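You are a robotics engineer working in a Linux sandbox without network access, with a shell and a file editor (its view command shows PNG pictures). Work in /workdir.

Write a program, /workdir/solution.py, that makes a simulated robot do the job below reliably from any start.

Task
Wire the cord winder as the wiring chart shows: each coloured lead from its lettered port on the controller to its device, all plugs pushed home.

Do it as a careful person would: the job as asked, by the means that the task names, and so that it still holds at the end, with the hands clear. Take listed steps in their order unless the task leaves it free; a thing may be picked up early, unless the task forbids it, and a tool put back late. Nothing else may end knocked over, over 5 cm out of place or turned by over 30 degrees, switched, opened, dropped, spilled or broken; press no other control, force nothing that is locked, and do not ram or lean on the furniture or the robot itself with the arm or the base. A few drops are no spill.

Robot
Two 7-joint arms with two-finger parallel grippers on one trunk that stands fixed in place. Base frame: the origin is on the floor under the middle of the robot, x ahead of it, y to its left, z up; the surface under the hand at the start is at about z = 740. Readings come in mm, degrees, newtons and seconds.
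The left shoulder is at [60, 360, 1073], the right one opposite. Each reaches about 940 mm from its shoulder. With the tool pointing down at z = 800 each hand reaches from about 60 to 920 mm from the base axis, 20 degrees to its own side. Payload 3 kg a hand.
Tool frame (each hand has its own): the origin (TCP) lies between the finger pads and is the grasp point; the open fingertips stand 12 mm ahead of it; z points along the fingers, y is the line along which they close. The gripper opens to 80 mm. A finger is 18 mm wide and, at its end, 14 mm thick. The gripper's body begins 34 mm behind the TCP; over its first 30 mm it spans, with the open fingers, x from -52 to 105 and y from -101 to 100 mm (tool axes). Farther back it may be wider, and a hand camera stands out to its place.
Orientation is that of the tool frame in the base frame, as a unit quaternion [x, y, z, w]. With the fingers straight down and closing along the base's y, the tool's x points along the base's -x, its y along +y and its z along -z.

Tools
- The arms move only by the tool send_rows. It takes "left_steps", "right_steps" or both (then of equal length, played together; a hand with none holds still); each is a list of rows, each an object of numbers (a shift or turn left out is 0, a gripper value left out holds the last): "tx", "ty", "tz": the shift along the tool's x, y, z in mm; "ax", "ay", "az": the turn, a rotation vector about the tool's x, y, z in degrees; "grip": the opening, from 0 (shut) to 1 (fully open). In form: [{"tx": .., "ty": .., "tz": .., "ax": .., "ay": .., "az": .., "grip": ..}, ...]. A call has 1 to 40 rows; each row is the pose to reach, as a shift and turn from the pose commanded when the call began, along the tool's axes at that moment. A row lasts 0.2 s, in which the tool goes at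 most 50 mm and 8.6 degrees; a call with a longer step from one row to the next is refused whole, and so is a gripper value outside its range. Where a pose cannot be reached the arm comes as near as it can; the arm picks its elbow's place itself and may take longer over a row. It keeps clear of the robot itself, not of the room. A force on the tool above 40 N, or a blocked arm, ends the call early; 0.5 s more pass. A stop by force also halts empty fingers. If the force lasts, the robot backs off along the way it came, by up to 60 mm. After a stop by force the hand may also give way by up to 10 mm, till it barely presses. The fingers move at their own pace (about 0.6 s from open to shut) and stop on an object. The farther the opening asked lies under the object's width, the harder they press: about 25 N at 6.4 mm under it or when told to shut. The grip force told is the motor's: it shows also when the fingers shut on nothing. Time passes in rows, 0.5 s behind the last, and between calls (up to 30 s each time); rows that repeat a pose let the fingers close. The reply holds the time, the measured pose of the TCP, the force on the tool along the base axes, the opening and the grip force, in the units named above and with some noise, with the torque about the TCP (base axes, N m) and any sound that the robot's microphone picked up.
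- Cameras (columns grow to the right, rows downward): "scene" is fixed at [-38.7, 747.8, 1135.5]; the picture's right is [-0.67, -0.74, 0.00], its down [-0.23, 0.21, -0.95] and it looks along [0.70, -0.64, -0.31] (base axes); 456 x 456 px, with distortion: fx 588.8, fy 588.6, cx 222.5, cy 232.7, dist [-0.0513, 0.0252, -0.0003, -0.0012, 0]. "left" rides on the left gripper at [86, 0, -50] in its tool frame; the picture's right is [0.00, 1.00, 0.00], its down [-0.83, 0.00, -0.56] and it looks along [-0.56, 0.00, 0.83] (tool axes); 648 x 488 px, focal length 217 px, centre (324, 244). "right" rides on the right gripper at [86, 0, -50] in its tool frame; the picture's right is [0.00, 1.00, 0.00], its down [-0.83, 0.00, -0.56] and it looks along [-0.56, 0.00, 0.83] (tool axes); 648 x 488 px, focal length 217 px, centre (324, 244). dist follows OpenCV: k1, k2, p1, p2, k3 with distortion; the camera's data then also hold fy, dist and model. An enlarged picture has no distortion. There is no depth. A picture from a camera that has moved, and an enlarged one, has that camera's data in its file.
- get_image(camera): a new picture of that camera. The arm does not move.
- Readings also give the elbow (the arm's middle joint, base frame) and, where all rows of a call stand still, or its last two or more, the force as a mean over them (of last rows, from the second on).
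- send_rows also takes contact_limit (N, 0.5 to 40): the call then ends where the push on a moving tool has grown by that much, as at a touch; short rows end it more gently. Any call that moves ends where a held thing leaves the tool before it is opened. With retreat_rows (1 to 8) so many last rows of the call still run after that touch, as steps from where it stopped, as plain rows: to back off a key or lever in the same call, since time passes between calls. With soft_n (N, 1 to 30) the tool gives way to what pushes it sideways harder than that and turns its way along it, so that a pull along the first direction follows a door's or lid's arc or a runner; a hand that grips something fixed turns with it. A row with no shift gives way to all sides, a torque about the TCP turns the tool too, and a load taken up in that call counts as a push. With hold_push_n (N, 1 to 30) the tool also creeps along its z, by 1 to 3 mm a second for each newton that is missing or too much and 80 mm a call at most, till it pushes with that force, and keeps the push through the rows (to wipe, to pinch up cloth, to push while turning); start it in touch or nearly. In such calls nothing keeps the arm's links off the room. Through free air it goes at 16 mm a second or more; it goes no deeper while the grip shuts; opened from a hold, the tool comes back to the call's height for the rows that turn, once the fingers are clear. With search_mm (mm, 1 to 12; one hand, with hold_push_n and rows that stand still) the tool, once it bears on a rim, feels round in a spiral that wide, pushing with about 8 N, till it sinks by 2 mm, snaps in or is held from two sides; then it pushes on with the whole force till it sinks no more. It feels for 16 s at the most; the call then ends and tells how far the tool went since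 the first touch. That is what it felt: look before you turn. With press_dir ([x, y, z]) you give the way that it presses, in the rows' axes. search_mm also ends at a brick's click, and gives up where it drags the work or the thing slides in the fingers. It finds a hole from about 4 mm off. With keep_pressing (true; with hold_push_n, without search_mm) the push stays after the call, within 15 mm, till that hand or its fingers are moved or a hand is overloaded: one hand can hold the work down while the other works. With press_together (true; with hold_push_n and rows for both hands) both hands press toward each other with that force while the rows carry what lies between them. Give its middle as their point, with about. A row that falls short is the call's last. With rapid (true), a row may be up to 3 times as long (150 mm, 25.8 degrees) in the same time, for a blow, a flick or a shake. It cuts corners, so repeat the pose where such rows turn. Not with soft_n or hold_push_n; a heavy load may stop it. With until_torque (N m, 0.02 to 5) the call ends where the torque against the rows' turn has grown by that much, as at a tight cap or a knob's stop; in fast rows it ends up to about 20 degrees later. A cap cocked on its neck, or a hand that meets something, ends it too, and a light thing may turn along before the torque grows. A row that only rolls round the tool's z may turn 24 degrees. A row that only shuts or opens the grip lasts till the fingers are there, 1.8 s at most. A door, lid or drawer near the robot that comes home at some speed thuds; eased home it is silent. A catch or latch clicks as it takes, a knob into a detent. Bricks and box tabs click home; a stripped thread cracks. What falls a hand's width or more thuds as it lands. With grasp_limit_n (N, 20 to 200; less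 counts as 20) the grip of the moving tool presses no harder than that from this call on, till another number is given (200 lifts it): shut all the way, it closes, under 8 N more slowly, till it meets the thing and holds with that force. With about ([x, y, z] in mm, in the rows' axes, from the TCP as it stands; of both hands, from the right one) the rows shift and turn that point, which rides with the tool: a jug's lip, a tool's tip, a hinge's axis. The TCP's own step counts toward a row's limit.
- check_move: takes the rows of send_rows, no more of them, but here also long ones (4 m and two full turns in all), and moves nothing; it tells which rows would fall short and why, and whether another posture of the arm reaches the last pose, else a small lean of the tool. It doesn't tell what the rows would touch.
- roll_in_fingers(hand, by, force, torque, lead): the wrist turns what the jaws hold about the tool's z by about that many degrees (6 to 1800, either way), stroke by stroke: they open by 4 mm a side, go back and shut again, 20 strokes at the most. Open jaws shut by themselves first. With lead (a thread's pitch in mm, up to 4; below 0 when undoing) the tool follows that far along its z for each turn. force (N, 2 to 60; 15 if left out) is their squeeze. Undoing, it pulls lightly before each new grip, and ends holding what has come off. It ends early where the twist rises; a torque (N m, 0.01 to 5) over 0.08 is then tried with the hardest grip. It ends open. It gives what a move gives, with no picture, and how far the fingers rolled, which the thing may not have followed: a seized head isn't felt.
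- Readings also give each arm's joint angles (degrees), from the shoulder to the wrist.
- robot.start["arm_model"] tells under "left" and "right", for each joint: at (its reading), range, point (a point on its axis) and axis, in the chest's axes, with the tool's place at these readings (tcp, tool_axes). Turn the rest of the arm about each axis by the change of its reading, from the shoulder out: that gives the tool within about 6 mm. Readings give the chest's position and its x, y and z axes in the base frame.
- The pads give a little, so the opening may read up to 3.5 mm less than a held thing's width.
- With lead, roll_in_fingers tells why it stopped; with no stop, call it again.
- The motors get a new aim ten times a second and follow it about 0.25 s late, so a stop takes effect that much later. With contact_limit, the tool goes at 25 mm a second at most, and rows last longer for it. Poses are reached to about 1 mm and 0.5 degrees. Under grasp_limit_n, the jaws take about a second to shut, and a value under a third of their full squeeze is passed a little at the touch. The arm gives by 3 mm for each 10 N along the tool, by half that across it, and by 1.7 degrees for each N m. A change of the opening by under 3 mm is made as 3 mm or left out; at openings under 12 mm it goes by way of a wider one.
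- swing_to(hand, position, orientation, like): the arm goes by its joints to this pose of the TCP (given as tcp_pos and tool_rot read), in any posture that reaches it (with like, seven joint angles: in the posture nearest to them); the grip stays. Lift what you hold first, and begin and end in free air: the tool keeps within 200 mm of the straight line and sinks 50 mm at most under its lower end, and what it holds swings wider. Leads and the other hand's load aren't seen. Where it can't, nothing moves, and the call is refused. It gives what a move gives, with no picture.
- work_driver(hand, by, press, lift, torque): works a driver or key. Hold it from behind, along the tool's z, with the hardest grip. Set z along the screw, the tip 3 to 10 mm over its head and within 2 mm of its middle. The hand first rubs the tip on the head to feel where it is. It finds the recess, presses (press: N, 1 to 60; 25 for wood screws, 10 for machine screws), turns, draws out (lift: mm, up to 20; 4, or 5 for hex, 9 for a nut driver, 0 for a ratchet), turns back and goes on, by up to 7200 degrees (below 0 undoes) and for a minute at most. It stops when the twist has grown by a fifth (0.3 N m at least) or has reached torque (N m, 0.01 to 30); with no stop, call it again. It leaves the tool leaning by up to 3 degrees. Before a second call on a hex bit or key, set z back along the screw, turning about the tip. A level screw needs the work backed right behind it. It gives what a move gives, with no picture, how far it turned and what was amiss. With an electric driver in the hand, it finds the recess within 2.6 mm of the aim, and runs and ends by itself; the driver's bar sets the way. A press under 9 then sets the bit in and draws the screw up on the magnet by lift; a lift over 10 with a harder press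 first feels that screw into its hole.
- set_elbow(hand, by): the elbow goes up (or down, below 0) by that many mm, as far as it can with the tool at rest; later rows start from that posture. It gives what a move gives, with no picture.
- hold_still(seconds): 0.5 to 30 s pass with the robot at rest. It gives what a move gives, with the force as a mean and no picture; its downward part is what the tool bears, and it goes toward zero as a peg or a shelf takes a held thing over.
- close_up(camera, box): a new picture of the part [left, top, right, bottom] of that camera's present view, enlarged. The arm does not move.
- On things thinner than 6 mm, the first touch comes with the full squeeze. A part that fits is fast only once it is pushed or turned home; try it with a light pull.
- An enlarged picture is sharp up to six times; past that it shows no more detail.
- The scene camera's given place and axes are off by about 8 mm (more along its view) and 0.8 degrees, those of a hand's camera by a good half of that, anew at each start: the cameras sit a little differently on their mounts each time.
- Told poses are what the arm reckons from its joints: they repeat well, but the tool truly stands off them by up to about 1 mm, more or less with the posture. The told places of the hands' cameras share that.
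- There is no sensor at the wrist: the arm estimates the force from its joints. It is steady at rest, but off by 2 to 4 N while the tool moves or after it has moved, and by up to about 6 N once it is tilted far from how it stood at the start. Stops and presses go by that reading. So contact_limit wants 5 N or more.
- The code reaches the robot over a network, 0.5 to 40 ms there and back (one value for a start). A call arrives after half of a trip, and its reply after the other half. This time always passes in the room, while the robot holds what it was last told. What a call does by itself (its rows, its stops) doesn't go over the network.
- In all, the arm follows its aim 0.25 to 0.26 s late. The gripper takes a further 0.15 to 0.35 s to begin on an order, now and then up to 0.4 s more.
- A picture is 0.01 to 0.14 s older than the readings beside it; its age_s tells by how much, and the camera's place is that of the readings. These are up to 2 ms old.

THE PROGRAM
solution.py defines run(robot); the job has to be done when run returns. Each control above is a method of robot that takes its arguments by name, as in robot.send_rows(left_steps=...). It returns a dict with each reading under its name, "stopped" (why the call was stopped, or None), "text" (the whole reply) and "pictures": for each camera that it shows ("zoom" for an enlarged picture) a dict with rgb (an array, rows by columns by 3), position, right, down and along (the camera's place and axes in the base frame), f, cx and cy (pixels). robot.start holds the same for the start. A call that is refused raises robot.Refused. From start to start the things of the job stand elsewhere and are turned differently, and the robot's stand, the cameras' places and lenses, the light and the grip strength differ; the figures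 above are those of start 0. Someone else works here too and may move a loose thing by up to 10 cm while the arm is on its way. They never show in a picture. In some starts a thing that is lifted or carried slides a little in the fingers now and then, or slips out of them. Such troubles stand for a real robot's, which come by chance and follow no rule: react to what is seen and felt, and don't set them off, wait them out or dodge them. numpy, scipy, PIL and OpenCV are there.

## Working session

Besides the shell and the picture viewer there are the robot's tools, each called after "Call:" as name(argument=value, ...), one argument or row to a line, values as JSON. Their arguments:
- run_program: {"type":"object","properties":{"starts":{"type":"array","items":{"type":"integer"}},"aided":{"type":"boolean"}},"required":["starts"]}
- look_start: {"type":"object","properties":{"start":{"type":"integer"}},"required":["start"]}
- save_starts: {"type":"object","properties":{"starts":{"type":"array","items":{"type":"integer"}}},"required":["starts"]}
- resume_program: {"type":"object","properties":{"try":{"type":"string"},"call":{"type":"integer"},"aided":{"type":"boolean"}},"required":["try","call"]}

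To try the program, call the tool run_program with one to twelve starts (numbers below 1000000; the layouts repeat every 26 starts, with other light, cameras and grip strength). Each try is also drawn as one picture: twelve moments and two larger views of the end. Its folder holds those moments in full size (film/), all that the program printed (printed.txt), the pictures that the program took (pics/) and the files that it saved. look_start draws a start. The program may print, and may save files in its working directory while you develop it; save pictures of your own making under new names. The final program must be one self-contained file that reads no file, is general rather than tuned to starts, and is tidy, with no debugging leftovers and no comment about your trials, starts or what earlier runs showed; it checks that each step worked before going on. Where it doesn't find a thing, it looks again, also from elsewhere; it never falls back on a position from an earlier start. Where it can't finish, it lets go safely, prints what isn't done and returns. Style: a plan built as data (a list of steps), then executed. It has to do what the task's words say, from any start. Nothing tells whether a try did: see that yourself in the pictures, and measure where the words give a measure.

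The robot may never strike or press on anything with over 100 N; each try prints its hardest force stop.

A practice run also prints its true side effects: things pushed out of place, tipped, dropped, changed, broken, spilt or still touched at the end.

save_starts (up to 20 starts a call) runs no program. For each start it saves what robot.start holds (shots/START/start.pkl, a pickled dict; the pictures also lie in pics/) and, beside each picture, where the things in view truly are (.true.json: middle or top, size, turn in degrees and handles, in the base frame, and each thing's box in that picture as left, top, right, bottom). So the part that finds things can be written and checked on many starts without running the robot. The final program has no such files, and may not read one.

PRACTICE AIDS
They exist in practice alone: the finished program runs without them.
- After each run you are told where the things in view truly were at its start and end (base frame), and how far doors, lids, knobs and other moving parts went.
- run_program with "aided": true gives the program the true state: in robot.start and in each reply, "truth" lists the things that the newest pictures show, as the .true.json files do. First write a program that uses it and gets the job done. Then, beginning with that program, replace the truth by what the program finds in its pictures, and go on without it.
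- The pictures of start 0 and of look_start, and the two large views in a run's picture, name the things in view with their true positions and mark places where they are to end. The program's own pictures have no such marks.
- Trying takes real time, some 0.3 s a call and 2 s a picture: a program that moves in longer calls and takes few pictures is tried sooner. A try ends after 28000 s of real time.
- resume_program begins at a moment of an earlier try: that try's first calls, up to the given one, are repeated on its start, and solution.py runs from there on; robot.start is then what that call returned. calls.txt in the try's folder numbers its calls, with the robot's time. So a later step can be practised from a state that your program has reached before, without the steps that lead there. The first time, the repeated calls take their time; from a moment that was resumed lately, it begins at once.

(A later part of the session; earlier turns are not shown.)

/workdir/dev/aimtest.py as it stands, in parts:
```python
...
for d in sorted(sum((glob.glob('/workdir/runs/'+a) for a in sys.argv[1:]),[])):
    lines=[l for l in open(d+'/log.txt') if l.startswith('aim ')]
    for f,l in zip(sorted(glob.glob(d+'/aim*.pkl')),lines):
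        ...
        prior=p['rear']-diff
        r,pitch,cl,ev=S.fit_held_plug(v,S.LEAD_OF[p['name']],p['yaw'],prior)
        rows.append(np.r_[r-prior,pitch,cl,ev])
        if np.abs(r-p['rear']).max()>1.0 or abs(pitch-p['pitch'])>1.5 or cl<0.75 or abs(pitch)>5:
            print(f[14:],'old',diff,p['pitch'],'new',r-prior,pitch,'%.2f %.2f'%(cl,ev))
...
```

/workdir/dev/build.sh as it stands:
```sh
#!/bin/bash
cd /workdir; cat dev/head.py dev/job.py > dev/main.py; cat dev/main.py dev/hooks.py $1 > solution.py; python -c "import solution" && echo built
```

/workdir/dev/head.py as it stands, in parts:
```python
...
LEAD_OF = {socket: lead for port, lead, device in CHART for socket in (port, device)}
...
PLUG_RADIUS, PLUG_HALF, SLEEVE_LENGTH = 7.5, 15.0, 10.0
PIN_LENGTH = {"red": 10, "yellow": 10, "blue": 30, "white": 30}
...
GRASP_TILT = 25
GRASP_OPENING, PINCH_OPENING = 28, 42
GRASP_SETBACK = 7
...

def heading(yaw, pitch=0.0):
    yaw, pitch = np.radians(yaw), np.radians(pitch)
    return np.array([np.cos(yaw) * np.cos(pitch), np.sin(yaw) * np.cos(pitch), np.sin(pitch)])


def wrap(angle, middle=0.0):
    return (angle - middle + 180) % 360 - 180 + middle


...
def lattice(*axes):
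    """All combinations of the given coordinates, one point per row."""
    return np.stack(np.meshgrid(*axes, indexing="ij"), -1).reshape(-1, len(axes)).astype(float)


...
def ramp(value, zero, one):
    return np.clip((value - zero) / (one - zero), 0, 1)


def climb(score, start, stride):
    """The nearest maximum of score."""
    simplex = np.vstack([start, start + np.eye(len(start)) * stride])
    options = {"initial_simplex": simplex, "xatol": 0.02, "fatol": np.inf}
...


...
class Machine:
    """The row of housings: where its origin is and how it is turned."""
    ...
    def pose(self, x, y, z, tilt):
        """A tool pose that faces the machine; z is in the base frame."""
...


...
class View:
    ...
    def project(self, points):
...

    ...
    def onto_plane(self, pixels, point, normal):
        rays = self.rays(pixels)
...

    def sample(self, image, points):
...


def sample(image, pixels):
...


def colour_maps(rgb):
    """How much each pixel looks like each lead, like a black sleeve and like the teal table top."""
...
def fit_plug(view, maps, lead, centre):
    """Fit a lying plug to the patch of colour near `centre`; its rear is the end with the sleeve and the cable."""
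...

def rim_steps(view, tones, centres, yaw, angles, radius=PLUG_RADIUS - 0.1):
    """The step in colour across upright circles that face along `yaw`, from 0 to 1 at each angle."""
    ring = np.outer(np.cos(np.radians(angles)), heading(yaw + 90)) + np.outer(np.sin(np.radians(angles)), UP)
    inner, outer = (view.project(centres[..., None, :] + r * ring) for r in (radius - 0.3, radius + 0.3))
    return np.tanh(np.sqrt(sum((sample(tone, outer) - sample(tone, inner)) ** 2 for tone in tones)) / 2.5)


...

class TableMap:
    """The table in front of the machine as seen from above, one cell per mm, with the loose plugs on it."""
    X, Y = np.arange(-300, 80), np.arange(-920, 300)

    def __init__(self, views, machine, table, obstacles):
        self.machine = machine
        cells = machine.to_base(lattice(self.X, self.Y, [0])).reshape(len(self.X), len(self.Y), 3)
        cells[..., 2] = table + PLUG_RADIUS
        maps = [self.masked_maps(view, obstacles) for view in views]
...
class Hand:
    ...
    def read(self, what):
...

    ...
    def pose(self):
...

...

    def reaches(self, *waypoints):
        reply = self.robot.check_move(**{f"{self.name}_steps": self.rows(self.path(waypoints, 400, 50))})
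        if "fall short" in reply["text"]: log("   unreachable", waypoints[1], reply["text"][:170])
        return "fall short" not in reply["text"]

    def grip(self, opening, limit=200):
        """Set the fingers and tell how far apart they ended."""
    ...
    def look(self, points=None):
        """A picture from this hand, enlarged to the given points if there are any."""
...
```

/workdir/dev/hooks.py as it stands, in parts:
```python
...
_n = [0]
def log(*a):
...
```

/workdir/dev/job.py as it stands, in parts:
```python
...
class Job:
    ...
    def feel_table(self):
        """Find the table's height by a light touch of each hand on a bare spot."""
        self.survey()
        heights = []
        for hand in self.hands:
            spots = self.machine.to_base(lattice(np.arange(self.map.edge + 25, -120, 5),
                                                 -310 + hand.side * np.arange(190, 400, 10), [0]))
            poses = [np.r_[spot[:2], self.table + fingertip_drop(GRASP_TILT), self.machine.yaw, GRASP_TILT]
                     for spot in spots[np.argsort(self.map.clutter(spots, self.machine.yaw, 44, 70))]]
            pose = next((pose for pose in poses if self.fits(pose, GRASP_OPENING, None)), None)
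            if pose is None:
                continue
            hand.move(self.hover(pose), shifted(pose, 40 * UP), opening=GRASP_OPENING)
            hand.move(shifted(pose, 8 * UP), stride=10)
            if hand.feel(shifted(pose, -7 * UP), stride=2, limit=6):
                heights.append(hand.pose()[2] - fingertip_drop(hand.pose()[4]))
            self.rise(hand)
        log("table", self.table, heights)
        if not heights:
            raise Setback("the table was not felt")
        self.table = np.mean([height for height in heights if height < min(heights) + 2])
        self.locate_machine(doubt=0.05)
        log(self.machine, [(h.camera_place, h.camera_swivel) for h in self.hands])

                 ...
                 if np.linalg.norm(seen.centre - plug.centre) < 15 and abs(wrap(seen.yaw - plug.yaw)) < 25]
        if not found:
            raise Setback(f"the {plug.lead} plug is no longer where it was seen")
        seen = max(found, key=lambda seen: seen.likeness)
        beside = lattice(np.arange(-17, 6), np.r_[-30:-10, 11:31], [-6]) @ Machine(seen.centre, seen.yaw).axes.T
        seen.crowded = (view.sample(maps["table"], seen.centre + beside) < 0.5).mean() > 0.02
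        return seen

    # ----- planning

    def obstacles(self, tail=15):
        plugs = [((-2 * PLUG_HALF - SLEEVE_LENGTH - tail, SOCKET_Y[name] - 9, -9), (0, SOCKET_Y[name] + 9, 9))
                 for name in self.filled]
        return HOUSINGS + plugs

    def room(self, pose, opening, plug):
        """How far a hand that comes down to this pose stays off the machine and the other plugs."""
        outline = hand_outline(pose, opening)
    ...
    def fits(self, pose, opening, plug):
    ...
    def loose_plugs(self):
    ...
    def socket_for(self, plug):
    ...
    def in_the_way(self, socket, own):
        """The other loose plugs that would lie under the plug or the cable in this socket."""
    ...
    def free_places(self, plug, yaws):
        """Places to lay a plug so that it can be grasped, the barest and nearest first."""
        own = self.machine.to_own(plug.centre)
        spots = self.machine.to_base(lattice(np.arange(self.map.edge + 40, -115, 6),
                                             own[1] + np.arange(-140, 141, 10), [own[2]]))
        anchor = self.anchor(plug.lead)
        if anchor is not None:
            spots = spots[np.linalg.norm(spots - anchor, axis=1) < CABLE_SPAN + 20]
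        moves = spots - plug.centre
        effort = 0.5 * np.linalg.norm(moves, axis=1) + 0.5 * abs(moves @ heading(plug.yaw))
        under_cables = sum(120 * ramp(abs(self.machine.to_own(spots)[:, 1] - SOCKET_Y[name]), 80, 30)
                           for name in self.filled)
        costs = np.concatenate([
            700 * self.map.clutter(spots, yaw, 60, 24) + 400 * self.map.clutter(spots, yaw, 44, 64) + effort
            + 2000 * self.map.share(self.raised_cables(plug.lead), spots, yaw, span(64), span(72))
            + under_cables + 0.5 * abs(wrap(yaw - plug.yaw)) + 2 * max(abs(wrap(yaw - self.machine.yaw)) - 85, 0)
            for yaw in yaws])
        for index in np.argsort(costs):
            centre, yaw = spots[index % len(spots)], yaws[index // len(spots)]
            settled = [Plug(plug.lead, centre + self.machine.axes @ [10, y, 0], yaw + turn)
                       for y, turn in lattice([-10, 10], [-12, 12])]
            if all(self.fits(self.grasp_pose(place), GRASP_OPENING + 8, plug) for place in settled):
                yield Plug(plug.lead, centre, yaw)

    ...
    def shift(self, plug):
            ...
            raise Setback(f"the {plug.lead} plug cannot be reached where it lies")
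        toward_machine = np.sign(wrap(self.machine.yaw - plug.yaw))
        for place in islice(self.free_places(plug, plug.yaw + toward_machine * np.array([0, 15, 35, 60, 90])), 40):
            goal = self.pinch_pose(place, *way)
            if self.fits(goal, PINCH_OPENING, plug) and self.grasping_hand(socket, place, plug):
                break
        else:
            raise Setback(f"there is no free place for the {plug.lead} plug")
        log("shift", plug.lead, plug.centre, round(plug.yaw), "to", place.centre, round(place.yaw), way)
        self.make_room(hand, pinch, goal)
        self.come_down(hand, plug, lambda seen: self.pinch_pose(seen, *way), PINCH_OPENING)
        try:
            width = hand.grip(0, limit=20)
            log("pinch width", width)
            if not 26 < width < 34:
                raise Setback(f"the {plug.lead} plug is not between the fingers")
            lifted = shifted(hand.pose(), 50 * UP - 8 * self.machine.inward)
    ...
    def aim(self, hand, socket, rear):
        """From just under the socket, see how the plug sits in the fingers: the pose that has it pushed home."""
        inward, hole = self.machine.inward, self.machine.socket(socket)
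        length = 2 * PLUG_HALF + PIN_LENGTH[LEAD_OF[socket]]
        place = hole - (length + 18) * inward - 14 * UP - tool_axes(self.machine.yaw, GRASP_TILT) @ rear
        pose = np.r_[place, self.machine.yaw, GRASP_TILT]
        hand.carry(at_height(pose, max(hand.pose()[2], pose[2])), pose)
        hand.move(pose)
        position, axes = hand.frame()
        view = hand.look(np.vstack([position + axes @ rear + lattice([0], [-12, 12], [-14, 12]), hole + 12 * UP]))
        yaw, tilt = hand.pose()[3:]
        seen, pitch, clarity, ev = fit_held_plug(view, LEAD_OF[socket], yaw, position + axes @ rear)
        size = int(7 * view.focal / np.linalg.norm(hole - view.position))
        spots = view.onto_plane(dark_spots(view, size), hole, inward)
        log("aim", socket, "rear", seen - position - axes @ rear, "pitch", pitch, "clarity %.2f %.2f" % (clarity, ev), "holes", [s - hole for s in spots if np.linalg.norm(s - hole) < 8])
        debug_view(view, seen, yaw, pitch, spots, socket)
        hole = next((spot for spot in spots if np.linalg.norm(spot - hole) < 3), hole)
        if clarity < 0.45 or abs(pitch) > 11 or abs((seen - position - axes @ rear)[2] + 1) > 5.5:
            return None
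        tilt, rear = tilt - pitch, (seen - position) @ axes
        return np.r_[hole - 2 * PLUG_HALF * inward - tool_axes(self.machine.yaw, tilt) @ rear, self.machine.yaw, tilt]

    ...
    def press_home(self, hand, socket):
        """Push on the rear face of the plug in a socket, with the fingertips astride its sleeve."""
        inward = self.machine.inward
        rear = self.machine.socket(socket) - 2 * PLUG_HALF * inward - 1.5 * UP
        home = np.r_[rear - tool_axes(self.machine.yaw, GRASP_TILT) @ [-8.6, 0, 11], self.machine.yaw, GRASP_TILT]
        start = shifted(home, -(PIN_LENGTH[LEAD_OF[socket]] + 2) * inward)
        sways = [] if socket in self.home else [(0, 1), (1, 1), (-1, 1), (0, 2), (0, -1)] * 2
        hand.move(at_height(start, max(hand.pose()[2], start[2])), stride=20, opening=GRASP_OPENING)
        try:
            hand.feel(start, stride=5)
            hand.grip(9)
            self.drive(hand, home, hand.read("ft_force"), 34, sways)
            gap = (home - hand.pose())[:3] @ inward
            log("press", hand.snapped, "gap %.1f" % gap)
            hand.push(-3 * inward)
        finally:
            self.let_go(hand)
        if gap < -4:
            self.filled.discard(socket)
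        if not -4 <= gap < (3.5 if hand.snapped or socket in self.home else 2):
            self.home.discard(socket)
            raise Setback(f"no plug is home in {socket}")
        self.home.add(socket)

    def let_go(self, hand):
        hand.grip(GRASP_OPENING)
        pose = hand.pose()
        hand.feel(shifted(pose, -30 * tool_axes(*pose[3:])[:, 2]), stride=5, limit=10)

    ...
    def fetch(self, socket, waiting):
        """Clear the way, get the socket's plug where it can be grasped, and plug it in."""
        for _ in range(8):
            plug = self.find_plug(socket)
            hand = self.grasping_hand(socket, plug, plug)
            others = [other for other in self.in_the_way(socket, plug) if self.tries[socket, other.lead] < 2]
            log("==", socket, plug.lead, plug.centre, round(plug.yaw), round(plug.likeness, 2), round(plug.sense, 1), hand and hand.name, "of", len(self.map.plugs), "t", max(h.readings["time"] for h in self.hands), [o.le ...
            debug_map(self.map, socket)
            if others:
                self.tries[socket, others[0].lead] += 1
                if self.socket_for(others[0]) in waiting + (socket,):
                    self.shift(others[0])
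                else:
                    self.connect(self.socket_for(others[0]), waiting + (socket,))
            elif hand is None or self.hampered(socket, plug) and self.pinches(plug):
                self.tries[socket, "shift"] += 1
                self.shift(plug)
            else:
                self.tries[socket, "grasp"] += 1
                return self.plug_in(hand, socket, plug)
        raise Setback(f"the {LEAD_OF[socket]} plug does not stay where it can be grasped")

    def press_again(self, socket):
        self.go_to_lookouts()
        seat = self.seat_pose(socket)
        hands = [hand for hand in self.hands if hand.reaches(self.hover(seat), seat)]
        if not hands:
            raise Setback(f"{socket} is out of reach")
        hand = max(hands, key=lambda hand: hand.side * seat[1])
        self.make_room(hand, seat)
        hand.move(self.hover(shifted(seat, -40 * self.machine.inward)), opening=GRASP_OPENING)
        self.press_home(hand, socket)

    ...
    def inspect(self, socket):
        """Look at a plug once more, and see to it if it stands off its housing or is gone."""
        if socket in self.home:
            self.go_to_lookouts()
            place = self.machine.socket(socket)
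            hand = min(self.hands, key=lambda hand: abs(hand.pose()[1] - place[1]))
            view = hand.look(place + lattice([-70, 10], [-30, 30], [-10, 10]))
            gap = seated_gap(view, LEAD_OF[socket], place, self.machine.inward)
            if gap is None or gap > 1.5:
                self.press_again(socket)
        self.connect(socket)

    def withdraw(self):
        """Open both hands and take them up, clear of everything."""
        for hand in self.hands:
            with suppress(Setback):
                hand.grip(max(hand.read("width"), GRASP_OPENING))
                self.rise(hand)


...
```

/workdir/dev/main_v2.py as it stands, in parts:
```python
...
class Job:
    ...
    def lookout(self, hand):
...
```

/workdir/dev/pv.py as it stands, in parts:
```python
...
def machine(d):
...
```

```bash
cd /workdir; python - <<'EOF'
s=open('dev/head.py').read()
old=s[s.index('def rim_steps('):s.index('class TableMap')]
new='''def leads_across(view, plug):
    """The other leads that lie over a plug or over the first stretch of its cable."""
    maps, axis = colour_maps(view.rgb), heading(plug.yaw)
    bends = lattice(*[np.arange(-40, 41, 5)] * 3) @ ramp(np.arange(0, 54, 1.5), *np.array([[[0], [14], [34]], [[8], [30], [50]]]))
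    paths = plug.centre - (PLUG_HALF + SLEEVE_LENGTH) * axis - 1.5 * np.cumsum(heading(plug.yaw + bends).T, axis=0)
    cable = paths[:, view.sample(ndimage.gaussian_filter(maps[plug.lead] - maps["table"], 3), paths).sum(0).argmax()]
    line = np.vstack([plug.centre + np.outer(np.arange(12, -25, -1.5), axis), cable])
    leads_across.line = line
    return [lead for lead in PIN_LENGTH if lead != plug.lead and (view.sample(maps[lead], line) > 0.8).sum() >= 2]


def circle(yaw, angles):
    """Points on an upright unit circle that faces along `yaw`."""
    return heading(yaw + 90 + 0 * angles, angles).T


def fit_held_plug(view, lead, yaw, rear, hole):
    """From a held plug's rims as seen from behind: the middle of its rear face, its pitch, and how well it shows."""
    maps, axes = colour_maps(view.rgb), Machine(rear, yaw).axes
    tones = [ndimage.gaussian_filter(np.sqrt(channel), 1.5) for channel in np.moveaxis(view.rgb, -1, 0)]
    around, top = circle(yaw, np.arange(-215, 36, 6)), circle(yaw, np.arange(35, 146, 5))
    face, sleeve = 6 * circle(yaw, np.arange(0, 360, 20)), 3.2 * circle(yaw, np.arange(0, 181, 20)) - 2 * heading(yaw)
    hidden = np.max([maps[other] for other in ("red", "yellow", "blue") if other != lead], axis=0)
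    cv2.fillConvexPoly(hidden, view.project(hole + 0.9 * face).astype(np.int32), 1)
    colour, hidden = ndimage.gaussian_filter(maps[lead] + hidden / 2, 3), ndimage.maximum_filter(hidden, 11)

    def edge(middles, ring, unknown):
        """The step in colour across a rim, from 0 to 1 at each point of it."""
        inner, outer = (view.project(middles[..., None, :] + (PLUG_RADIUS + way) * ring) for way in (-0.4, 0.2))
        step = np.tanh(np.sqrt(sum((sample(tone, outer) - sample(tone, inner)) ** 2 for tone in tones)) / 2.5)
        return step + sample(hidden, inner) * (unknown - step)

    def rear_rim(shift):
        middle = rear + shift @ axes.T
        on_face, on_sleeve = (view.sample(colour, middle[..., None, :] + ring).mean(-1) for ring in (face, sleeve))
        oddness = np.minimum(shift ** 2 @ [0.003, 0.05, 0], 0.12)
        return 0.6 * edge(middle, around, 0.5).mean(-1) + 0.4 * (on_face - on_sleeve) - oddness

    shifts = lattice(np.arange(-12, 12.1, 2), np.arange(-1.5, 1.6, 0.3), np.arange(-8, 8.1, 0.3))
    shift = climb(lambda x: rear_rim(x * [5, 1, 1]), shifts[rear_rim(shifts).argmax()] / [5, 1, 1], 0.2) * [5, 1, 1]
    clarity, rear = rear_rim(shift), rear + axes @ shift
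    pitches = np.arange(-20, 20.1, 0.25)
    fronts = rear + 28.5 * np.array([heading(yaw, pitch) for pitch in pitches])
    arcs = fronts[:, None] + PLUG_RADIUS * top
    on_rear = view.onto_plane(view.project(arcs.reshape(-1, 3)), rear, axes[:, 0]).reshape(arcs.shape)
    in_sight = ramp(np.linalg.norm(on_rear - rear, axis=-1), PLUG_RADIUS + 0.2, PLUG_RADIUS + 0.6)
    evidence = (in_sight * (edge(fronts, top, 0.25) - 0.25)).mean(1)
    best = (evidence - 0.005 * abs(pitches)).argmax()
    return rear - 0.75 * heading(yaw, pitches[best]), pitches[best], clarity, evidence[best]


'''
s=s.replace(old,new)
s=s.replace('''def heading(yaw, pitch=0.0):
    yaw, pitch = np.radians(yaw), np.radians(pitch)
''','''def heading(yaw, pitch=0.0):
    yaw, pitch = np.broadcast_arrays(np.radians(yaw), np.radians(pitch))
''')
s=s.replace("return heading(yaw + 90 + 0 * angles, angles).T","return heading(yaw + 90, angles).T")
s=s.replace("GRASP_OPENING, PINCH_OPENING = 28, 42","GRASP_OPENING, RELEASE_OPENING, PINCH_OPENING = 21, 28, 42")
s=s.replace('''    def reaches(self, *waypoints):
''','''    def reaches(self, *waypoints):
        if not all(-135 < pose[3] < 185 for pose in waypoints):
            return False
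''')
open('dev/head.py','w').write(s)

s=open('dev/job.py').read()
s=s.replace("fit_held_plug(view, LEAD_OF[socket], yaw, position + axes @ rear)","fit_held_plug(view, LEAD_OF[socket], yaw, position + axes @ rear, hole)")
# which opening is for what
s=s.replace("if self.fits(pose, GRASP_OPENING, None)), None)","if self.fits(pose, RELEASE_OPENING, None)), None)")
s=s.replace("GRASP_OPENING + 8, plug)","RELEASE_OPENING, plug)")
s=s.replace("stride=20, opening=GRASP_OPENING)","stride=20, opening=RELEASE_OPENING)")
s=s.replace("hand.grip(GRASP_OPENING)","hand.grip(RELEASE_OPENING)")
s=s.replace("-40 * self.machine.inward)), opening=GRASP_OPENING)","-40 * self.machine.inward)), opening=RELEASE_OPENING)")
s=s.replace('max(hand.read("width"), GRASP_OPENING)','max(hand.read("width"), RELEASE_OPENING)')
s=s.replace('''    # ----- planning
''','''    def look_from_above(self, place, reach):
        """An enlarged picture of a place from the nearer hand's lookout."""
        hand = min(self.hands, key=lambda hand: abs(hand.pose()[1] - place[1]))
        return hand.look(place + lattice([-reach, reach], [-reach, reach], [0]))

    def on_top_of(self, plug):
        """The near ends of the other leads that lie over a plug or over its cable close to it."""
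        view = self.look_from_above(plug.centre - 30 * heading(plug.yaw), 50)
        cells = plug.centre + lattice(np.arange(-12, 13), np.arange(-12, 13), [0]).reshape(25, 25, 3)
        seen = fit_plug(view, colour_maps(view.rgb), plug.lead, plug.centre)
        seen.yaw += 180 * (abs(wrap(seen.yaw - plug.yaw)) > 90)
        leads = leads_across(view, seen)
        debug_across(view, seen, leads)
        return [other for other in self.loose_plugs()
                if other.lead in leads and np.linalg.norm(other.centre - plug.centre) < 300]

    # ----- planning
''')
s=s.replace("        cells = plug.centre + lattice(np.arange(-12, 13), np.arange(-12, 13), [0]).reshape(25, 25, 3)\n","")
s=s.replace('''            others = [other for other in self.in_the_way(socket, plug) if self.tries[socket, other.lead] < 2]
''','''            on_top = [other for other in self.on_top_of(plug) if self.socket_for(other) not in waiting]
            others = [other for other in self.in_the_way(socket, plug) + on_top if self.tries[socket, other.lead] < 2]
''')
s=s.replace('''            hand = min(self.hands, key=lambda hand: abs(hand.pose()[1] - place[1]))
            view = hand.look(place + lattice([-70, 10], [-30, 30], [-10, 10]))
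''','''            view = self.look_from_above(place - 30 * self.machine.inward, 40)
''')
s=s.replace('''round(place.yaw), way)''','''round(place.yaw), np.array(way))''')
open('dev/job.py','w').write(s)
EOF
cat >> dev/hooks.py <<'EOF'
def debug_across(view, plug, leads):
    import pickle
    _n[0] += 1
    v = copy.copy(view); v.rgb = view.rgb.astype(np.uint8)
    pickle.dump(dict(v.__dict__, plug=(plug.lead, plug.centre, plug.yaw), leads=leads), open(f"over{_n[0]:02d}.pkl", "wb"))
    if leads: log("   across", plug.lead, leads)
EOF
sed -i "s/p\['yaw'\],prior)/p['yaw'],prior,m.socket(p['name']))/; s/^    lines=\[l for/    mm=re.search(r'origin=array\\\\(\\\\[(.*?)\\\\]\\\\), yaw=np.float64\\\\((.*?)\\\\)',open(d+'\/log.txt').read()); m=S.Machine(np.array([float(x) for x in mm.group(1).split(',')]),float(mm.group(2)))\n    lines=[l for/; s/>1.0 or abs(pitch-p\['pitch'\])>1.5 or cl<0.75 or abs(pitch)>5/>1.0 or abs(pitch-p['pitch'])>1.2 or cl<0.6 or ev<0.2/" dev/aimtest.py; grep -n GRASP_OPENING dev/job.py | cut -c1-130; dev/build.sh; python dev/aimtest.py '018_start0' '02[0-2]_*'
```

```text
52:            hand.move(self.hover(pose), shifted(pose, 40 * UP), opening=GRASP_OPENING)
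196:        if self.fits(grasp, GRASP_OPENING, plug):
324:        self.come_down(hand, plug, self.grasp_pose, GRASP_OPENING)
built
018_start0/aim10_D.pkl old [-3.   0.1  0.4] 13.25 new [-1.  -0.   0.7] -0.25 0.70 0.00
018_start0/aim11_D.pkl old [-1.  -0.1  0.6] 12.5 new [-0.9 -0.1  0.7] 0.0 0.75 0.00
018_start0/aim12_D.pkl old [-2.7  0.   0.4] 13.25 new [-0.9 -0.1  0.7] 0.0 0.78 0.00
018_start0/aim14_D.pkl old [-2.8  0.1 -1.2] 1.25 new [-1.5  0.1 -1.4] 1.5 0.70 0.64
018_start0/aim19_sensor.pkl old [-2.1  0.3 -0.6] 0.25 new [-0.8  0.3 -1. ] 0.75 0.86 0.73
020_start12/aim03_A.pkl old [-1.2 -0.1 -0.8] 0.75 new [-0.2 -0.2 -1.2] 1.25 0.89 0.72
020_start13/aim13_sensor.pkl old [-0.7  0.  -1. ] 0.75 new [ 1.7 -0.1 -1.6] 1.75 0.82 0.73
020_start13/aim16_lamp.pkl old [-0.6  0.  -0.8] 0.0 new [ 1.9 -0.1 -1.5] 1.0 0.86 0.63
020_start17/aim15_B.pkl old [-0.4  0.  -0.3] -3.25 new [-0.7  0.  -0.1] -3.75 0.63 0.13
021_start20/aim15_lamp.pkl old [-0.6  0.  -0.8] 0.25 new [ 0.6 -0.1 -1.3] 1.0 0.89 0.59
021_start22/aim04_A.pkl old [-0.4 -0.1  2.9] -7.0 new [-0.3 -0.2  2.9] -6.75 0.85 0.15
021_start22/aim17_lamp.pkl old [-0.5  0.2 -0.5] 0.5 new [ 0.7  0.1 -1. ] 1.25 0.88 0.56
022_start25/aim10_B.pkl old [-0.4  0.3 -0.9] -4.0 new [-0.2  0.3 -1. ] 0.75 0.74 0.10
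022_start25/aim11_B.pkl old [-0.3  0.3 -1.1] 13.5 new [-0.5  0.3 -0.8] -3.25 0.61 0.07
022_start25/aim12_B.pkl old [ 0.7  0.4 -1.3] -3.0 new [-0.7  0.2 -0.9] 1.0 0.73 0.10
022_start25/aim14_B.pkl old [-0.2 -0.  -1.4] 7.0 new [-0.4  0.  -1.1] 6.5 0.58 0.57
022_start36/aim11_sensor.pkl old [-0.7 -0.1 -0.6] 0.5 new [ 0.5 -0.  -0.9] 0.75 0.79 0.65
022_start36/aim14_lamp.pkl old [-0.6 -0.1 -0.7] -0.25 new [ 1.2 -0.2 -1.3] 0.75 0.83 0.57
022_start39/aim11_sensor.pkl old [-0.9 -0.2 -0.9] 0.25 new [ 0.6 -0.2 -1.2] 0.75 0.83 0.66
022_start49/aim15_lamp.pkl old [-0.4  0.  -0.6] 0.25 new [ 1.3 -0.1 -1.2] 1.5 0.87 0.66
181 [[-1.46, -0.25, -2.1, -3.95, 0.66, 0.09], [-1.12, -0.19, -1.26, -0.25, 0.79, 0.35], [-0.65, -0.0, -0.68, 0.25, 0.87, 0.58], [-0.09, 0.12, -0.12, 1.0, 0.9, 0.71], [0.91, 0.25, 1.35, 4.6, 0.9, 0.74]]
```

```bash
cd /workdir && ls && ls dev && wc -l dev/head.py dev/job.py dev/hooks.py solution.py && cat dev/build.sh dev/brief.sh
```

```text
dev
pics
runs
shots
solution.py
start0
aimtest.py
brief.sh
build.sh
cal.pkl
col.py
cover.py
data.py
e10.py
e2.py
e3.py
e4.py
e5.py
e6.py
e7.py
e8.py
e9.py
explore1.py
fing.py
fing2.py
g.png
g1.png
g2.png
gauge.py
grid.py
head.py
holes1.py
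hooks.py
job.py
m_left0.png
m_left1.png
m_left2.png
m_right0.png
m_right1.png
m_right2.png
m_scene0.png
m_scene1.png
m_scene2.png
main.py
main_v2.py
meas1.py
ml.py
mont.py
p1_base.py
pinchfit.py
pv.py
sv.py
tmpl.py
tr.py
world_cal.pkl
xlib.py
   567 dev/head.py
   548 dev/job.py
    58 dev/hooks.py
  1173 solution.py
  2346 total
#!/bin/bash
cd /workdir; cat dev/head.py dev/job.py > dev/main.py; cat dev/main.py dev/hooks.py $1 > solution.py; python -c "import solution" && echo built
#!/bin/bash
# brief log view
for d in "$@"; do echo "### $d"; grep -E "^==|MISS|FALSE|^short|SETBACK|^shift|^press|^pushed|caught|carry stopped|^aim|^gap" $d/log.txt | cut -c1-150; done
```

```bash
cd /workdir && sed -n 1,420p dev/head.py
```

```text
"""Wire the cord winder: plug each coloured lead into its controller port and its device.

Lengths are in mm, angles in degrees, forces in N.  A tool pose is (x, y, z, yaw, tilt): the fingers
point down, leaning by `tilt` toward the heading `yaw`, and the hand's camera trails behind them.
"""
import copy
from collections import Counter
from contextlib import suppress
from dataclasses import dataclass
from itertools import islice

import cv2
import numpy as np
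from scipy import ndimage, optimize, spatial
from scipy.spatial.transform import Rotation

# The wiring chart: port, lead, device.
CHART = [("A", "yellow", "lamp"), ("B", "blue", "counter"), ("C", "red", "motor"), ("D", "white", "sensor")]
LEAD_OF = {socket: lead for port, lead, device in CHART for socket in (port, device)}
OTHER_END = {a: b for port, _, device in CHART for a, b in ((port, device), (device, port))}

# The machine, in its own axes: x into its front, y to the left, origin at the lamp's socket.
SOCKET_Y = {"lamp": 0, "sensor": -120, "A": -231, "B": -277, "C": -323, "D": -369, "counter": -485, "motor": -620}
SOCKET_HEIGHT = 40
HOUSINGS = [  # lowest and highest corner
    ((0, -28, -40), (60, 28, 32)), ((10, -20, 32), (50, 20, 82)),
    ((0, -148, -40), (60, -92, 32)), ((15, -126, 32), (45, -114, 85)),
    ((0, -393, -40), (100, -207, 57)),
    ((0, -518, -40), (65, -452, 32)), ((5, -512, 32), (60, -458, 53)),
    ((0, -659, -40), (78, -581, 39)), ((12, -647, 39), (66, -593, 106)),
    ((18, -680, -40), (100, 48, -32)),
]

# The leads.
PLUG_RADIUS, PLUG_HALF, SLEEVE_LENGTH = 7.5, 15.0, 10.0
PIN_LENGTH = {"red": 10, "yellow": 10, "blue": 30, "white": 30}
CABLE_SPAN = 470

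# The hands.
CAMERA_PLACE = np.array([86.0, 0.0, -50.0])
CAMERA_AXES = Rotation.from_euler("YZ", [-34.17, 90], degrees=True).as_matrix()
UP = np.array([0.0, 0.0, 1.0])
GRASP_TILT = 25
GRASP_OPENING, RELEASE_OPENING, PINCH_OPENING = 21, 28, 42
GRASP_SETBACK = 7
TRAVEL_HEIGHT, CARRY_HEIGHT = 170, 82
TURNING_ROOM = 140
GIVE = 0.3
LOOKOUTS = [(-40, -580), (-220, -700), (100, -400)]


class Setback(Exception):
    """A step did not work this time."""


# ---------------------------------------------------------------- geometry

def tool_axes(yaw, tilt):
    return Rotation.from_euler("ZY", [yaw, -tilt], degrees=True).as_matrix() @ np.diag([-1.0, 1.0, -1.0])


def heading(yaw, pitch=0.0):
    yaw, pitch = np.broadcast_arrays(np.radians(yaw), np.radians(pitch))
    return np.array([np.cos(yaw) * np.cos(pitch), np.sin(yaw) * np.cos(pitch), np.sin(pitch)])


def wrap(angle, middle=0.0):
    return (angle - middle + 180) % 360 - 180 + middle


def shifted(pose, shift):
    return pose + np.r_[shift, 0, 0]


def at_height(pose, z):
    return np.r_[pose[:2], z, pose[3:]]


def lattice(*axes):
    """All combinations of the given coordinates, one point per row."""
    return np.stack(np.meshgrid(*axes, indexing="ij"), -1).reshape(-1, len(axes)).astype(float)


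def span(length):
    return np.arange(-length / 2, length / 2 + 1, 2)


def ramp(value, zero, one):
    return np.clip((value - zero) / (one - zero), 0, 1)


def climb(score, start, stride):
    """The nearest maximum of score."""
    simplex = np.vstack([start, start + np.eye(len(start)) * stride])
    options = {"initial_simplex": simplex, "xatol": 0.02, "fatol": np.inf}
    return optimize.minimize(lambda x: -score(x), start, method="Nelder-Mead", options=options).x


def fingertip_drop(tilt):
    """How far the lowest corner of the fingers lies under the TCP."""
    return 12.3 * np.cos(np.radians(tilt)) + 9 * np.sin(np.radians(abs(tilt)))


def hand_outline(pose, opening):
    """Points on the lower surfaces of a hand."""
    fingers = lattice([-9, 0, 9], opening / 2 + np.array([0, 7, 14]), [12, 4, -5])
    knuckles = lattice([-9, 9], [opening / 2 + 26], [-20])
    palm = np.vstack([lattice([-x, x], np.arange(0, 101, 10), [z]) for x, z in ((11, -34), (22, -46), (30, -90))])
    cases = np.vstack([lattice([x], [0, 11, 22], [z]) for x, z in ((-28, -44), (-52, -44), (-52, -62), (-52, -80),
                                                                  (70, -58), (88, -46), (108, -70))])
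    half = np.vstack([fingers, knuckles, palm, cases])
    return np.vstack([half, half * [1, -1, 1]]) @ tool_axes(*pose[3:]).T + pose[:3]


@dataclass
class Machine:
    """The row of housings: where its origin is and how it is turned."""
    origin: np.ndarray
    yaw: float

    @property
    def axes(self):
        return np.column_stack([heading(self.yaw), heading(self.yaw + 90), UP])

    @property
    def inward(self):
        return heading(self.yaw)

    def to_base(self, points):
        return np.asarray(points, float) @ self.axes.T + self.origin

    def to_own(self, points):
        return (points - self.origin) @ self.axes

    def socket(self, name):
        return self.to_base([0, SOCKET_Y[name], 0])

    def pose(self, x, y, z, tilt):
        """A tool pose that faces the machine; z is in the base frame."""
        return np.r_[self.to_base([x, y, 0])[:2], z, self.yaw, tilt]


@dataclass
class Plug:
    """A loose plug: the middle of its body and the heading of its pin."""
    lead: str
    centre: np.ndarray
    yaw: float
    likeness: float = 1.0
    crowded: bool = True

    def distance(self, points):
        """From each point to the plug's surface, its pin and sleeve included."""
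        axis, offsets = heading(self.yaw), points - self.centre
        parts = ((-PLUG_HALF + 4, PLUG_HALF - 4, PLUG_RADIUS),
                 (-PLUG_HALF - SLEEVE_LENGTH, PLUG_HALF + PIN_LENGTH[self.lead], 3.5))
        return np.min([np.linalg.norm(offsets - np.clip(offsets @ axis, rear, front)[:, None] * axis, axis=1) - radius
                       for rear, front, radius in parts], axis=0)


# ---------------------------------------------------------------- pictures

class View:
    """A picture from a hand's camera, with the poses of that hand and camera."""

    def __init__(self, picture, hand):
        self.rgb = picture["rgb"].astype(np.float32)
        self.focal = picture["f"]
        self.middle = np.array([picture["cx"], picture["cy"]]) - 0.5
        self.hand = hand.name
        self.tcp, self.tool = hand.frame()
        self.position, self.axes = self.tcp + self.tool @ hand.camera_place, self.tool @ CAMERA_AXES

    def swivelled(self, turn):
        """This view with its camera turned about the TCP by a rotation vector in the tool's axes."""
        view, rotation = copy.copy(self), Rotation.from_rotvec(self.tool @ turn, degrees=True).as_matrix()
        view.position, view.axes = self.tcp + rotation @ (self.position - self.tcp), rotation @ self.axes
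        return view

    def project(self, points):
        seen = (points - self.position) @ self.axes
        return seen[..., :2] / np.maximum(seen[..., 2:], 1) * self.focal + self.middle

    def rays(self, pixels):
        rays = np.column_stack([(pixels - self.middle) / self.focal, np.ones(len(pixels))]) @ self.axes.T
        return rays / np.linalg.norm(rays, axis=1, keepdims=True)

    def onto_plane(self, pixels, point, normal):
        rays = self.rays(pixels)
        return self.position + rays * ((point - self.position) @ normal / (rays @ normal))[:, None]

    def sample(self, image, points):
        return sample(image, self.project(points))


def sample(image, pixels):
    return ndimage.map_coordinates(image, [pixels[..., 1], pixels[..., 0]], order=1)


def colour_maps(rgb):
    """How much each pixel looks like each lead, like a black sleeve and like the teal table top."""
    r, g, b = np.moveaxis(rgb + 4, -1, 0)
    red = ramp(1 - g / r, 0.3, 0.55)
    yellow = ramp(1 - b / g, 0.2, 0.5) * (1 - red)
    blue = ramp(1 - g / b, 0.22, 0.42) * (1 - red)
    grey = ramp(r / g, 0.66, 0.88)
    plain = (1 - yellow) * (1 - blue) * (1 - red)
    table = plain * (1 - grey)
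    light = (g * table).sum() / (table.sum() + 1)
    return {"red": red, "yellow": yellow, "blue": blue, "white": plain * grey * ramp(g, 50, 90),
            "black": plain * ramp(r / g, 0.55, 0.75) * ramp(g / max(light, 70), 0.65, 0.45), "table": table}


def find_camera_shift(view):
    """How far the camera sits off its assumed place (tool axes), from the outline of the fully opened pads."""
    edges = [(lattice([8.35], [s * 49.5], np.linspace(-3.2, 9.7, 10)), (0, s, 0)) for s in (1, -1)]
    edges += [(lattice(np.linspace(-7.2, 7, 10), [s * 48.24], [-4.5]), (0, s, 0)) for s in (1, -1)]
    edges += [(lattice([8.35], s * np.linspace(42.5, 47, 5), [10.97]), (0, 0, 1)) for s in (1, -1)]
    edges += [(lattice([-8.6], s * np.linspace(42.4, 46, 5), [-4.54]), (-1, 0, 0)) for s in (1, -1)]
    points = np.vstack([edge for edge, _ in edges]) @ view.tool.T + view.tcp
    outward = np.vstack([np.tile(normal, (len(edge), 1)) for edge, normal in edges]) @ view.tool.T
    brightness = np.minimum(view.rgb.max(2), 160)

    def contrast(shift, image, gap):
        outline = points - (shift @ view.tool.T)[..., None, :]
        return (view.sample(image, outline + gap * outward) - view.sample(image, outline - gap * outward)).mean(-1)

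    shifts = lattice(*[np.arange(-18, 19)] * 3)
    shift = shifts[contrast(shifts, ndimage.gaussian_filter(brightness, 1.5), 1.5).argmax()]
    sharp = ndimage.gaussian_filter(brightness, 0.6)
    for gap in (0.8, 0.4):
        shift = climb(lambda x: contrast(x, sharp, gap), shift, 0.4)
    return shift


def dark_spots(view, size):
    """The middles of dark round spots that are about `size` pixels wide."""
    grey = view.rgb.mean(2)
    surround = cv2.morphologyEx(grey, cv2.MORPH_CLOSE, np.ones((2 * size + 1, 2 * size + 1)))
    darkness = 1 - grey / np.maximum(surround, 20)
    _, labels, stats, _ = cv2.connectedComponentsWithStats((darkness > 0.35).astype(np.uint8))
    spots = [label for label, (_, _, w, h, area) in enumerate(stats)
             if label and 0.14 < area / size ** 2 < 2.5 and area > 0.5 * w * h and max(w, h) < 2.2 * min(w, h)]
    middles = ndimage.center_of_mass(np.clip(darkness - 0.1, 0, 0.5), ndimage.grey_dilation(labels, 3), spots)
    return np.array(middles).reshape(-1, 2)[:, ::-1]


def find_machine(views, table, doubt):
    """Fit the row of sockets to the dark spots in the views: the machine, and a swivel for each camera.

    The table's height is known to within `doubt`.
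    """
    row = np.array([[0, y, 0] for y in SOCKET_Y.values()], float)
    spots = [np.vstack([dark_spots(view, 6), [0, 0]]) for view in views]
    points = [view.onto_plane(seen, UP * (table + SOCKET_HEIGHT), UP) for view, seen in zip(views, spots)]
    leeway = np.array([12, 7, 1])
    trees = [spatial.KDTree(seen / leeway) for seen in points]

    def support(yaw):
        offsets = row @ Machine(np.zeros(3), yaw).axes.T
        origins = (np.vstack(points)[:, None] - offsets).reshape(-1, 3)
        gaps = [tree.query((origins[:, None] + offsets) / leeway)[0] for tree in trees]
        votes = sum(np.maximum(1 - gap ** 2, 0).sum(1) for gap in gaps)
        return votes.max(), np.r_[origins[votes.argmax()], yaw, np.zeros(6)]

    def unpack(x):
        return Machine(x[:3], x[3]), {"left": x[4:7], "right": x[7:]}

    def expected(x):
        machine, swivels = unpack(x)
        return np.array([view.swivelled(swivels[view.hand]).project(machine.to_base(row)) for view in views])

    def misfit(x, nearest, matched):
        return np.r_[(expected(x) - nearest)[matched].ravel() / 0.25, x[4:] / 0.3,
                     (x[2] - table - SOCKET_HEIGHT) / doubt]

    _, x = max(map(support, np.arange(-15, 16)), key=lambda result: result[0])
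    for tolerance in (6, 3, 1.5):
        nearest = np.array([seen[spatial.KDTree(seen).query(wanted)[1]] for wanted, seen in zip(expected(x), spots)])
        matched = np.linalg.norm(expected(x) - nearest, axis=-1) < tolerance
        if (matched.sum(0) >= 2).sum() < 6:
            raise Setback("the row of sockets is not in sight")
        x = optimize.least_squares(misfit, x, args=(nearest, matched), loss="soft_l1").x
    return unpack(x)


def outside_cylinder(view, rays, centre, axis, radius=PLUG_RADIUS, half=PLUG_HALF):
    """By how much each ray misses a cylinder; negative where it hits."""
    offset = view.position - centre
    offset_along, rays_along = offset @ axis, rays @ axis
    offset_across, rays_across = offset - offset_along * axis, rays - rays_along[:, None] * axis
    slant = np.maximum((rays_across ** 2).sum(1), 1e-6)
    depth = -(rays_across @ offset_across) / slant
    distance = np.linalg.norm(offset_across + depth[:, None] * rays_across, axis=1)
    chord = np.sqrt(np.maximum(radius ** 2 - distance ** 2, 0) / slant) * abs(rays_along)
    past_end = abs(offset_along + depth * rays_along) - chord - half
    return np.maximum(distance - radius, past_end * np.sqrt(slant))


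def pixels_round(view, centre, reach):
    """Up to about 100 by 100 pixels that cover the surroundings of a point, and their spacing there."""
    around = view.project(centre + lattice([-reach, reach], [-reach, reach], [-8, 8]))
    low, high = (np.clip(corner, 0, view.rgb.shape[1::-1]) for corner in (around.min(0), around.max(0)))
    stride = max(1, int(max(high - low) / 90))
    pixels = lattice(*[np.arange(int(a), int(b), stride) for a, b in zip(low, high)])
    return pixels, stride * np.linalg.norm(centre - view.position) / view.focal


def share(values, region):
    return values @ region / max(region.sum(), 1)


def fit_plug(view, maps, lead, centre):
    """Fit a lying plug to the patch of colour near `centre`; its rear is the end with the sleeve and the cable."""
    pixels, spacing = pixels_round(view, centre, 40)
    rays, (colour, table, black) = view.rays(pixels), (sample(maps[name], pixels) for name in (lead, "table", "black"))
    weight = colour - table - 0.3 * (1 - colour)

    def outside(x):
        return outside_cylinder(view, rays, np.r_[x[:2], centre[2]], heading(4 * x[2]))

    def cover(x):
        return weight @ (1 - np.tanh(outside(x) / (0.6 * spacing)))

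    x = climb(cover, max((np.r_[centre[:2], yaw / 4] for yaw in range(0, 180, 15)), key=cover), 2.5)
    centre, yaw, miss = np.r_[x[:2], centre[2]], 4 * x[2], outside(x)

    def rearness(axis):
        sleeve = outside_cylinder(view, rays, centre + 20 * axis, axis, 5, 5) < 0
        cable = outside_cylinder(view, rays, centre + 32 * axis, axis, 7, 4) < 0
        return ramp(share(black, sleeve & (miss > 0)), 0, 0.3) + 0.7 * ramp(share(colour, cable & (miss > 2)), 0, 0.15)

    sense = rearness(-heading(yaw)) - rearness(heading(yaw))
    likeness = share(colour, miss < -1) - 1.5 * share(colour, (miss > 3) & (miss < 10)) - ramp(abs(sense), 0.6, 0) / 2
    plug = Plug(lead, centre, wrap(yaw if sense > 0 else yaw + 180), likeness)
    plug.sense = abs(sense)
    return plug


def seated_gap(view, lead, socket, inward):
    """How far the plug in a socket stands off the housing; None if no plug shows there."""
    maps = colour_maps(view.rgb)
    pixels, _ = pixels_round(view, socket - 30 * inward, 35)
    rays, colour, black = view.rays(pixels), sample(maps[lead], pixels), sample(maps["black"], pixels)

    def match(gap):
        rear = socket - (2 * PLUG_HALF + gap) * inward
        sleeve = outside_cylinder(view, rays, rear - 5 * inward, inward, 3.4, 5) < 0
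        body = outside_cylinder(view, rays, rear + PLUG_HALF * inward, inward) < 0
        return share(colour, body & ~sleeve) + share(black - colour, sleeve)

    gap = max(np.arange(-5, 25, 0.5), key=match)
    log("gap", lead, gap, round(match(gap), 2))
    return gap if match(gap) > 1.1 else None


def plugs_in(view, maps, lead, cells, least_likeness=0.4):
    """The plugs of one lead that lie on a grid of 1 mm cells."""
    colour = view.sample(maps[lead], cells)
    filled = ndimage.gaussian_filter(colour, 5)
    peaks = np.argwhere((filled > 0.5) & (filled == ndimage.maximum_filter(filled, 31)))
    standing_out = filled - ndimage.uniform_filter(colour, 51)
    peaks = sorted(map(tuple, peaks), key=lambda peak: -standing_out[peak])[:7]
    plugs = (fit_plug(view, maps, lead, cells[peak]) for peak in peaks)
    return [plug for plug in plugs if plug.likeness > least_likeness]


def leads_across(view, plug):
    """The other leads that lie over a plug or over the first stretch of its cable."""
    maps, axis = colour_maps(view.rgb), heading(plug.yaw)
    bends = lattice(*[np.arange(-40, 41, 5)] * 3) @ ramp(np.arange(0, 54, 1.5), *np.array([[[0], [14], [34]], [[8], [30], [50]]]))
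    paths = plug.centre - (PLUG_HALF + SLEEVE_LENGTH) * axis - 1.5 * np.cumsum(heading(plug.yaw + bends).T, axis=0)
    cable = paths[:, view.sample(ndimage.gaussian_filter(maps[plug.lead] - maps["table"], 3), paths).sum(0).argmax()]
    line = np.vstack([plug.centre + np.outer(np.arange(12, -25, -1.5), axis), cable])
    leads_across.line = line
    return [lead for lead in PIN_LENGTH if lead != plug.lead and (view.sample(maps[lead], line) > 0.8).sum() >= 2]


def circle(yaw, angles):
    """Points on an upright unit circle that faces along `yaw`."""
    return heading(yaw + 90, angles).T


def fit_held_plug(view, lead, yaw, rear, hole):
    """From a held plug's rims as seen from behind: the middle of its rear face, its pitch, and how well it shows."""
    maps, axes = colour_maps(view.rgb), Machine(rear, yaw).axes
    tones = [ndimage.gaussian_filter(np.sqrt(channel), 1.5) for channel in np.moveaxis(view.rgb, -1, 0)]
    around, top = circle(yaw, np.arange(-215, 36, 6)), circle(yaw, np.arange(35, 146, 5))
    face, sleeve = 6 * circle(yaw, np.arange(0, 360, 20)), 3.2 * circle(yaw, np.arange(0, 181, 20)) - 2 * heading(yaw)
    hidden = np.max([maps[other] for other in ("red", "yellow", "blue") if other != lead], axis=0)
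    cv2.fillConvexPoly(hidden, view.project(hole + 0.9 * face).astype(np.int32), 1)
    colour, hidden = ndimage.gaussian_filter(maps[lead] + hidden / 2, 3), ndimage.maximum_filter(hidden, 11)

    def edge(middles, ring, unknown):
        """The step in colour across a rim, from 0 to 1 at each point of it."""
        inner, outer = (view.project(middles[..., None, :] + (PLUG_RADIUS + way) * ring) for way in (-0.4, 0.2))
        step = np.tanh(np.sqrt(sum((sample(tone, outer) - sample(tone, inner)) ** 2 for tone in tones)) / 2.5)
        return step + sample(hidden, inner) * (unknown - step)

    def rear_rim(shift):
        middle = rear + shift @ axes.T
        on_face, on_sleeve = (view.sample(colour, middle[..., None, :] + ring).mean(-1) for ring in (face, sleeve))
        oddness = np.minimum(shift ** 2 @ [0.003, 0.05, 0], 0.12)
        return 0.6 * edge(middle, around, 0.5).mean(-1) + 0.4 * (on_face - on_sleeve) - oddness

    shifts = lattice(np.arange(-12, 12.1, 2), np.arange(-1.5, 1.6, 0.3), np.arange(-8, 8.1, 0.3))
    shift = climb(lambda x: rear_rim(x * [5, 1, 1]), shifts[rear_rim(shifts).argmax()] / [5, 1, 1], 0.2) * [5, 1, 1]
    clarity, rear = rear_rim(shift), rear + axes @ shift
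    pitches = np.arange(-20, 20.1, 0.25)
    fronts = rear + 28.5 * np.array([heading(yaw, pitch) for pitch in pitches])
    arcs = fronts[:, None] + PLUG_RADIUS * top
    on_rear = view.onto_plane(view.project(arcs.reshape(-1, 3)), rear, axes[:, 0]).reshape(arcs.shape)
    in_sight = ramp(np.linalg.norm(on_rear - rear, axis=-1), PLUG_RADIUS + 0.2, PLUG_RADIUS + 0.6)
    evidence = (in_sight * (edge(fronts, top, 0.25) - 0.25)).mean(1)
    best = (evidence - 0.005 * abs(pitches)).argmax()
    return rear - 0.75 * heading(yaw, pitches[best]), pitches[best], clarity, evidence[best]


class TableMap:
    """The table in front of the machine as seen from above, one cell per mm, with the loose plugs on it."""
```

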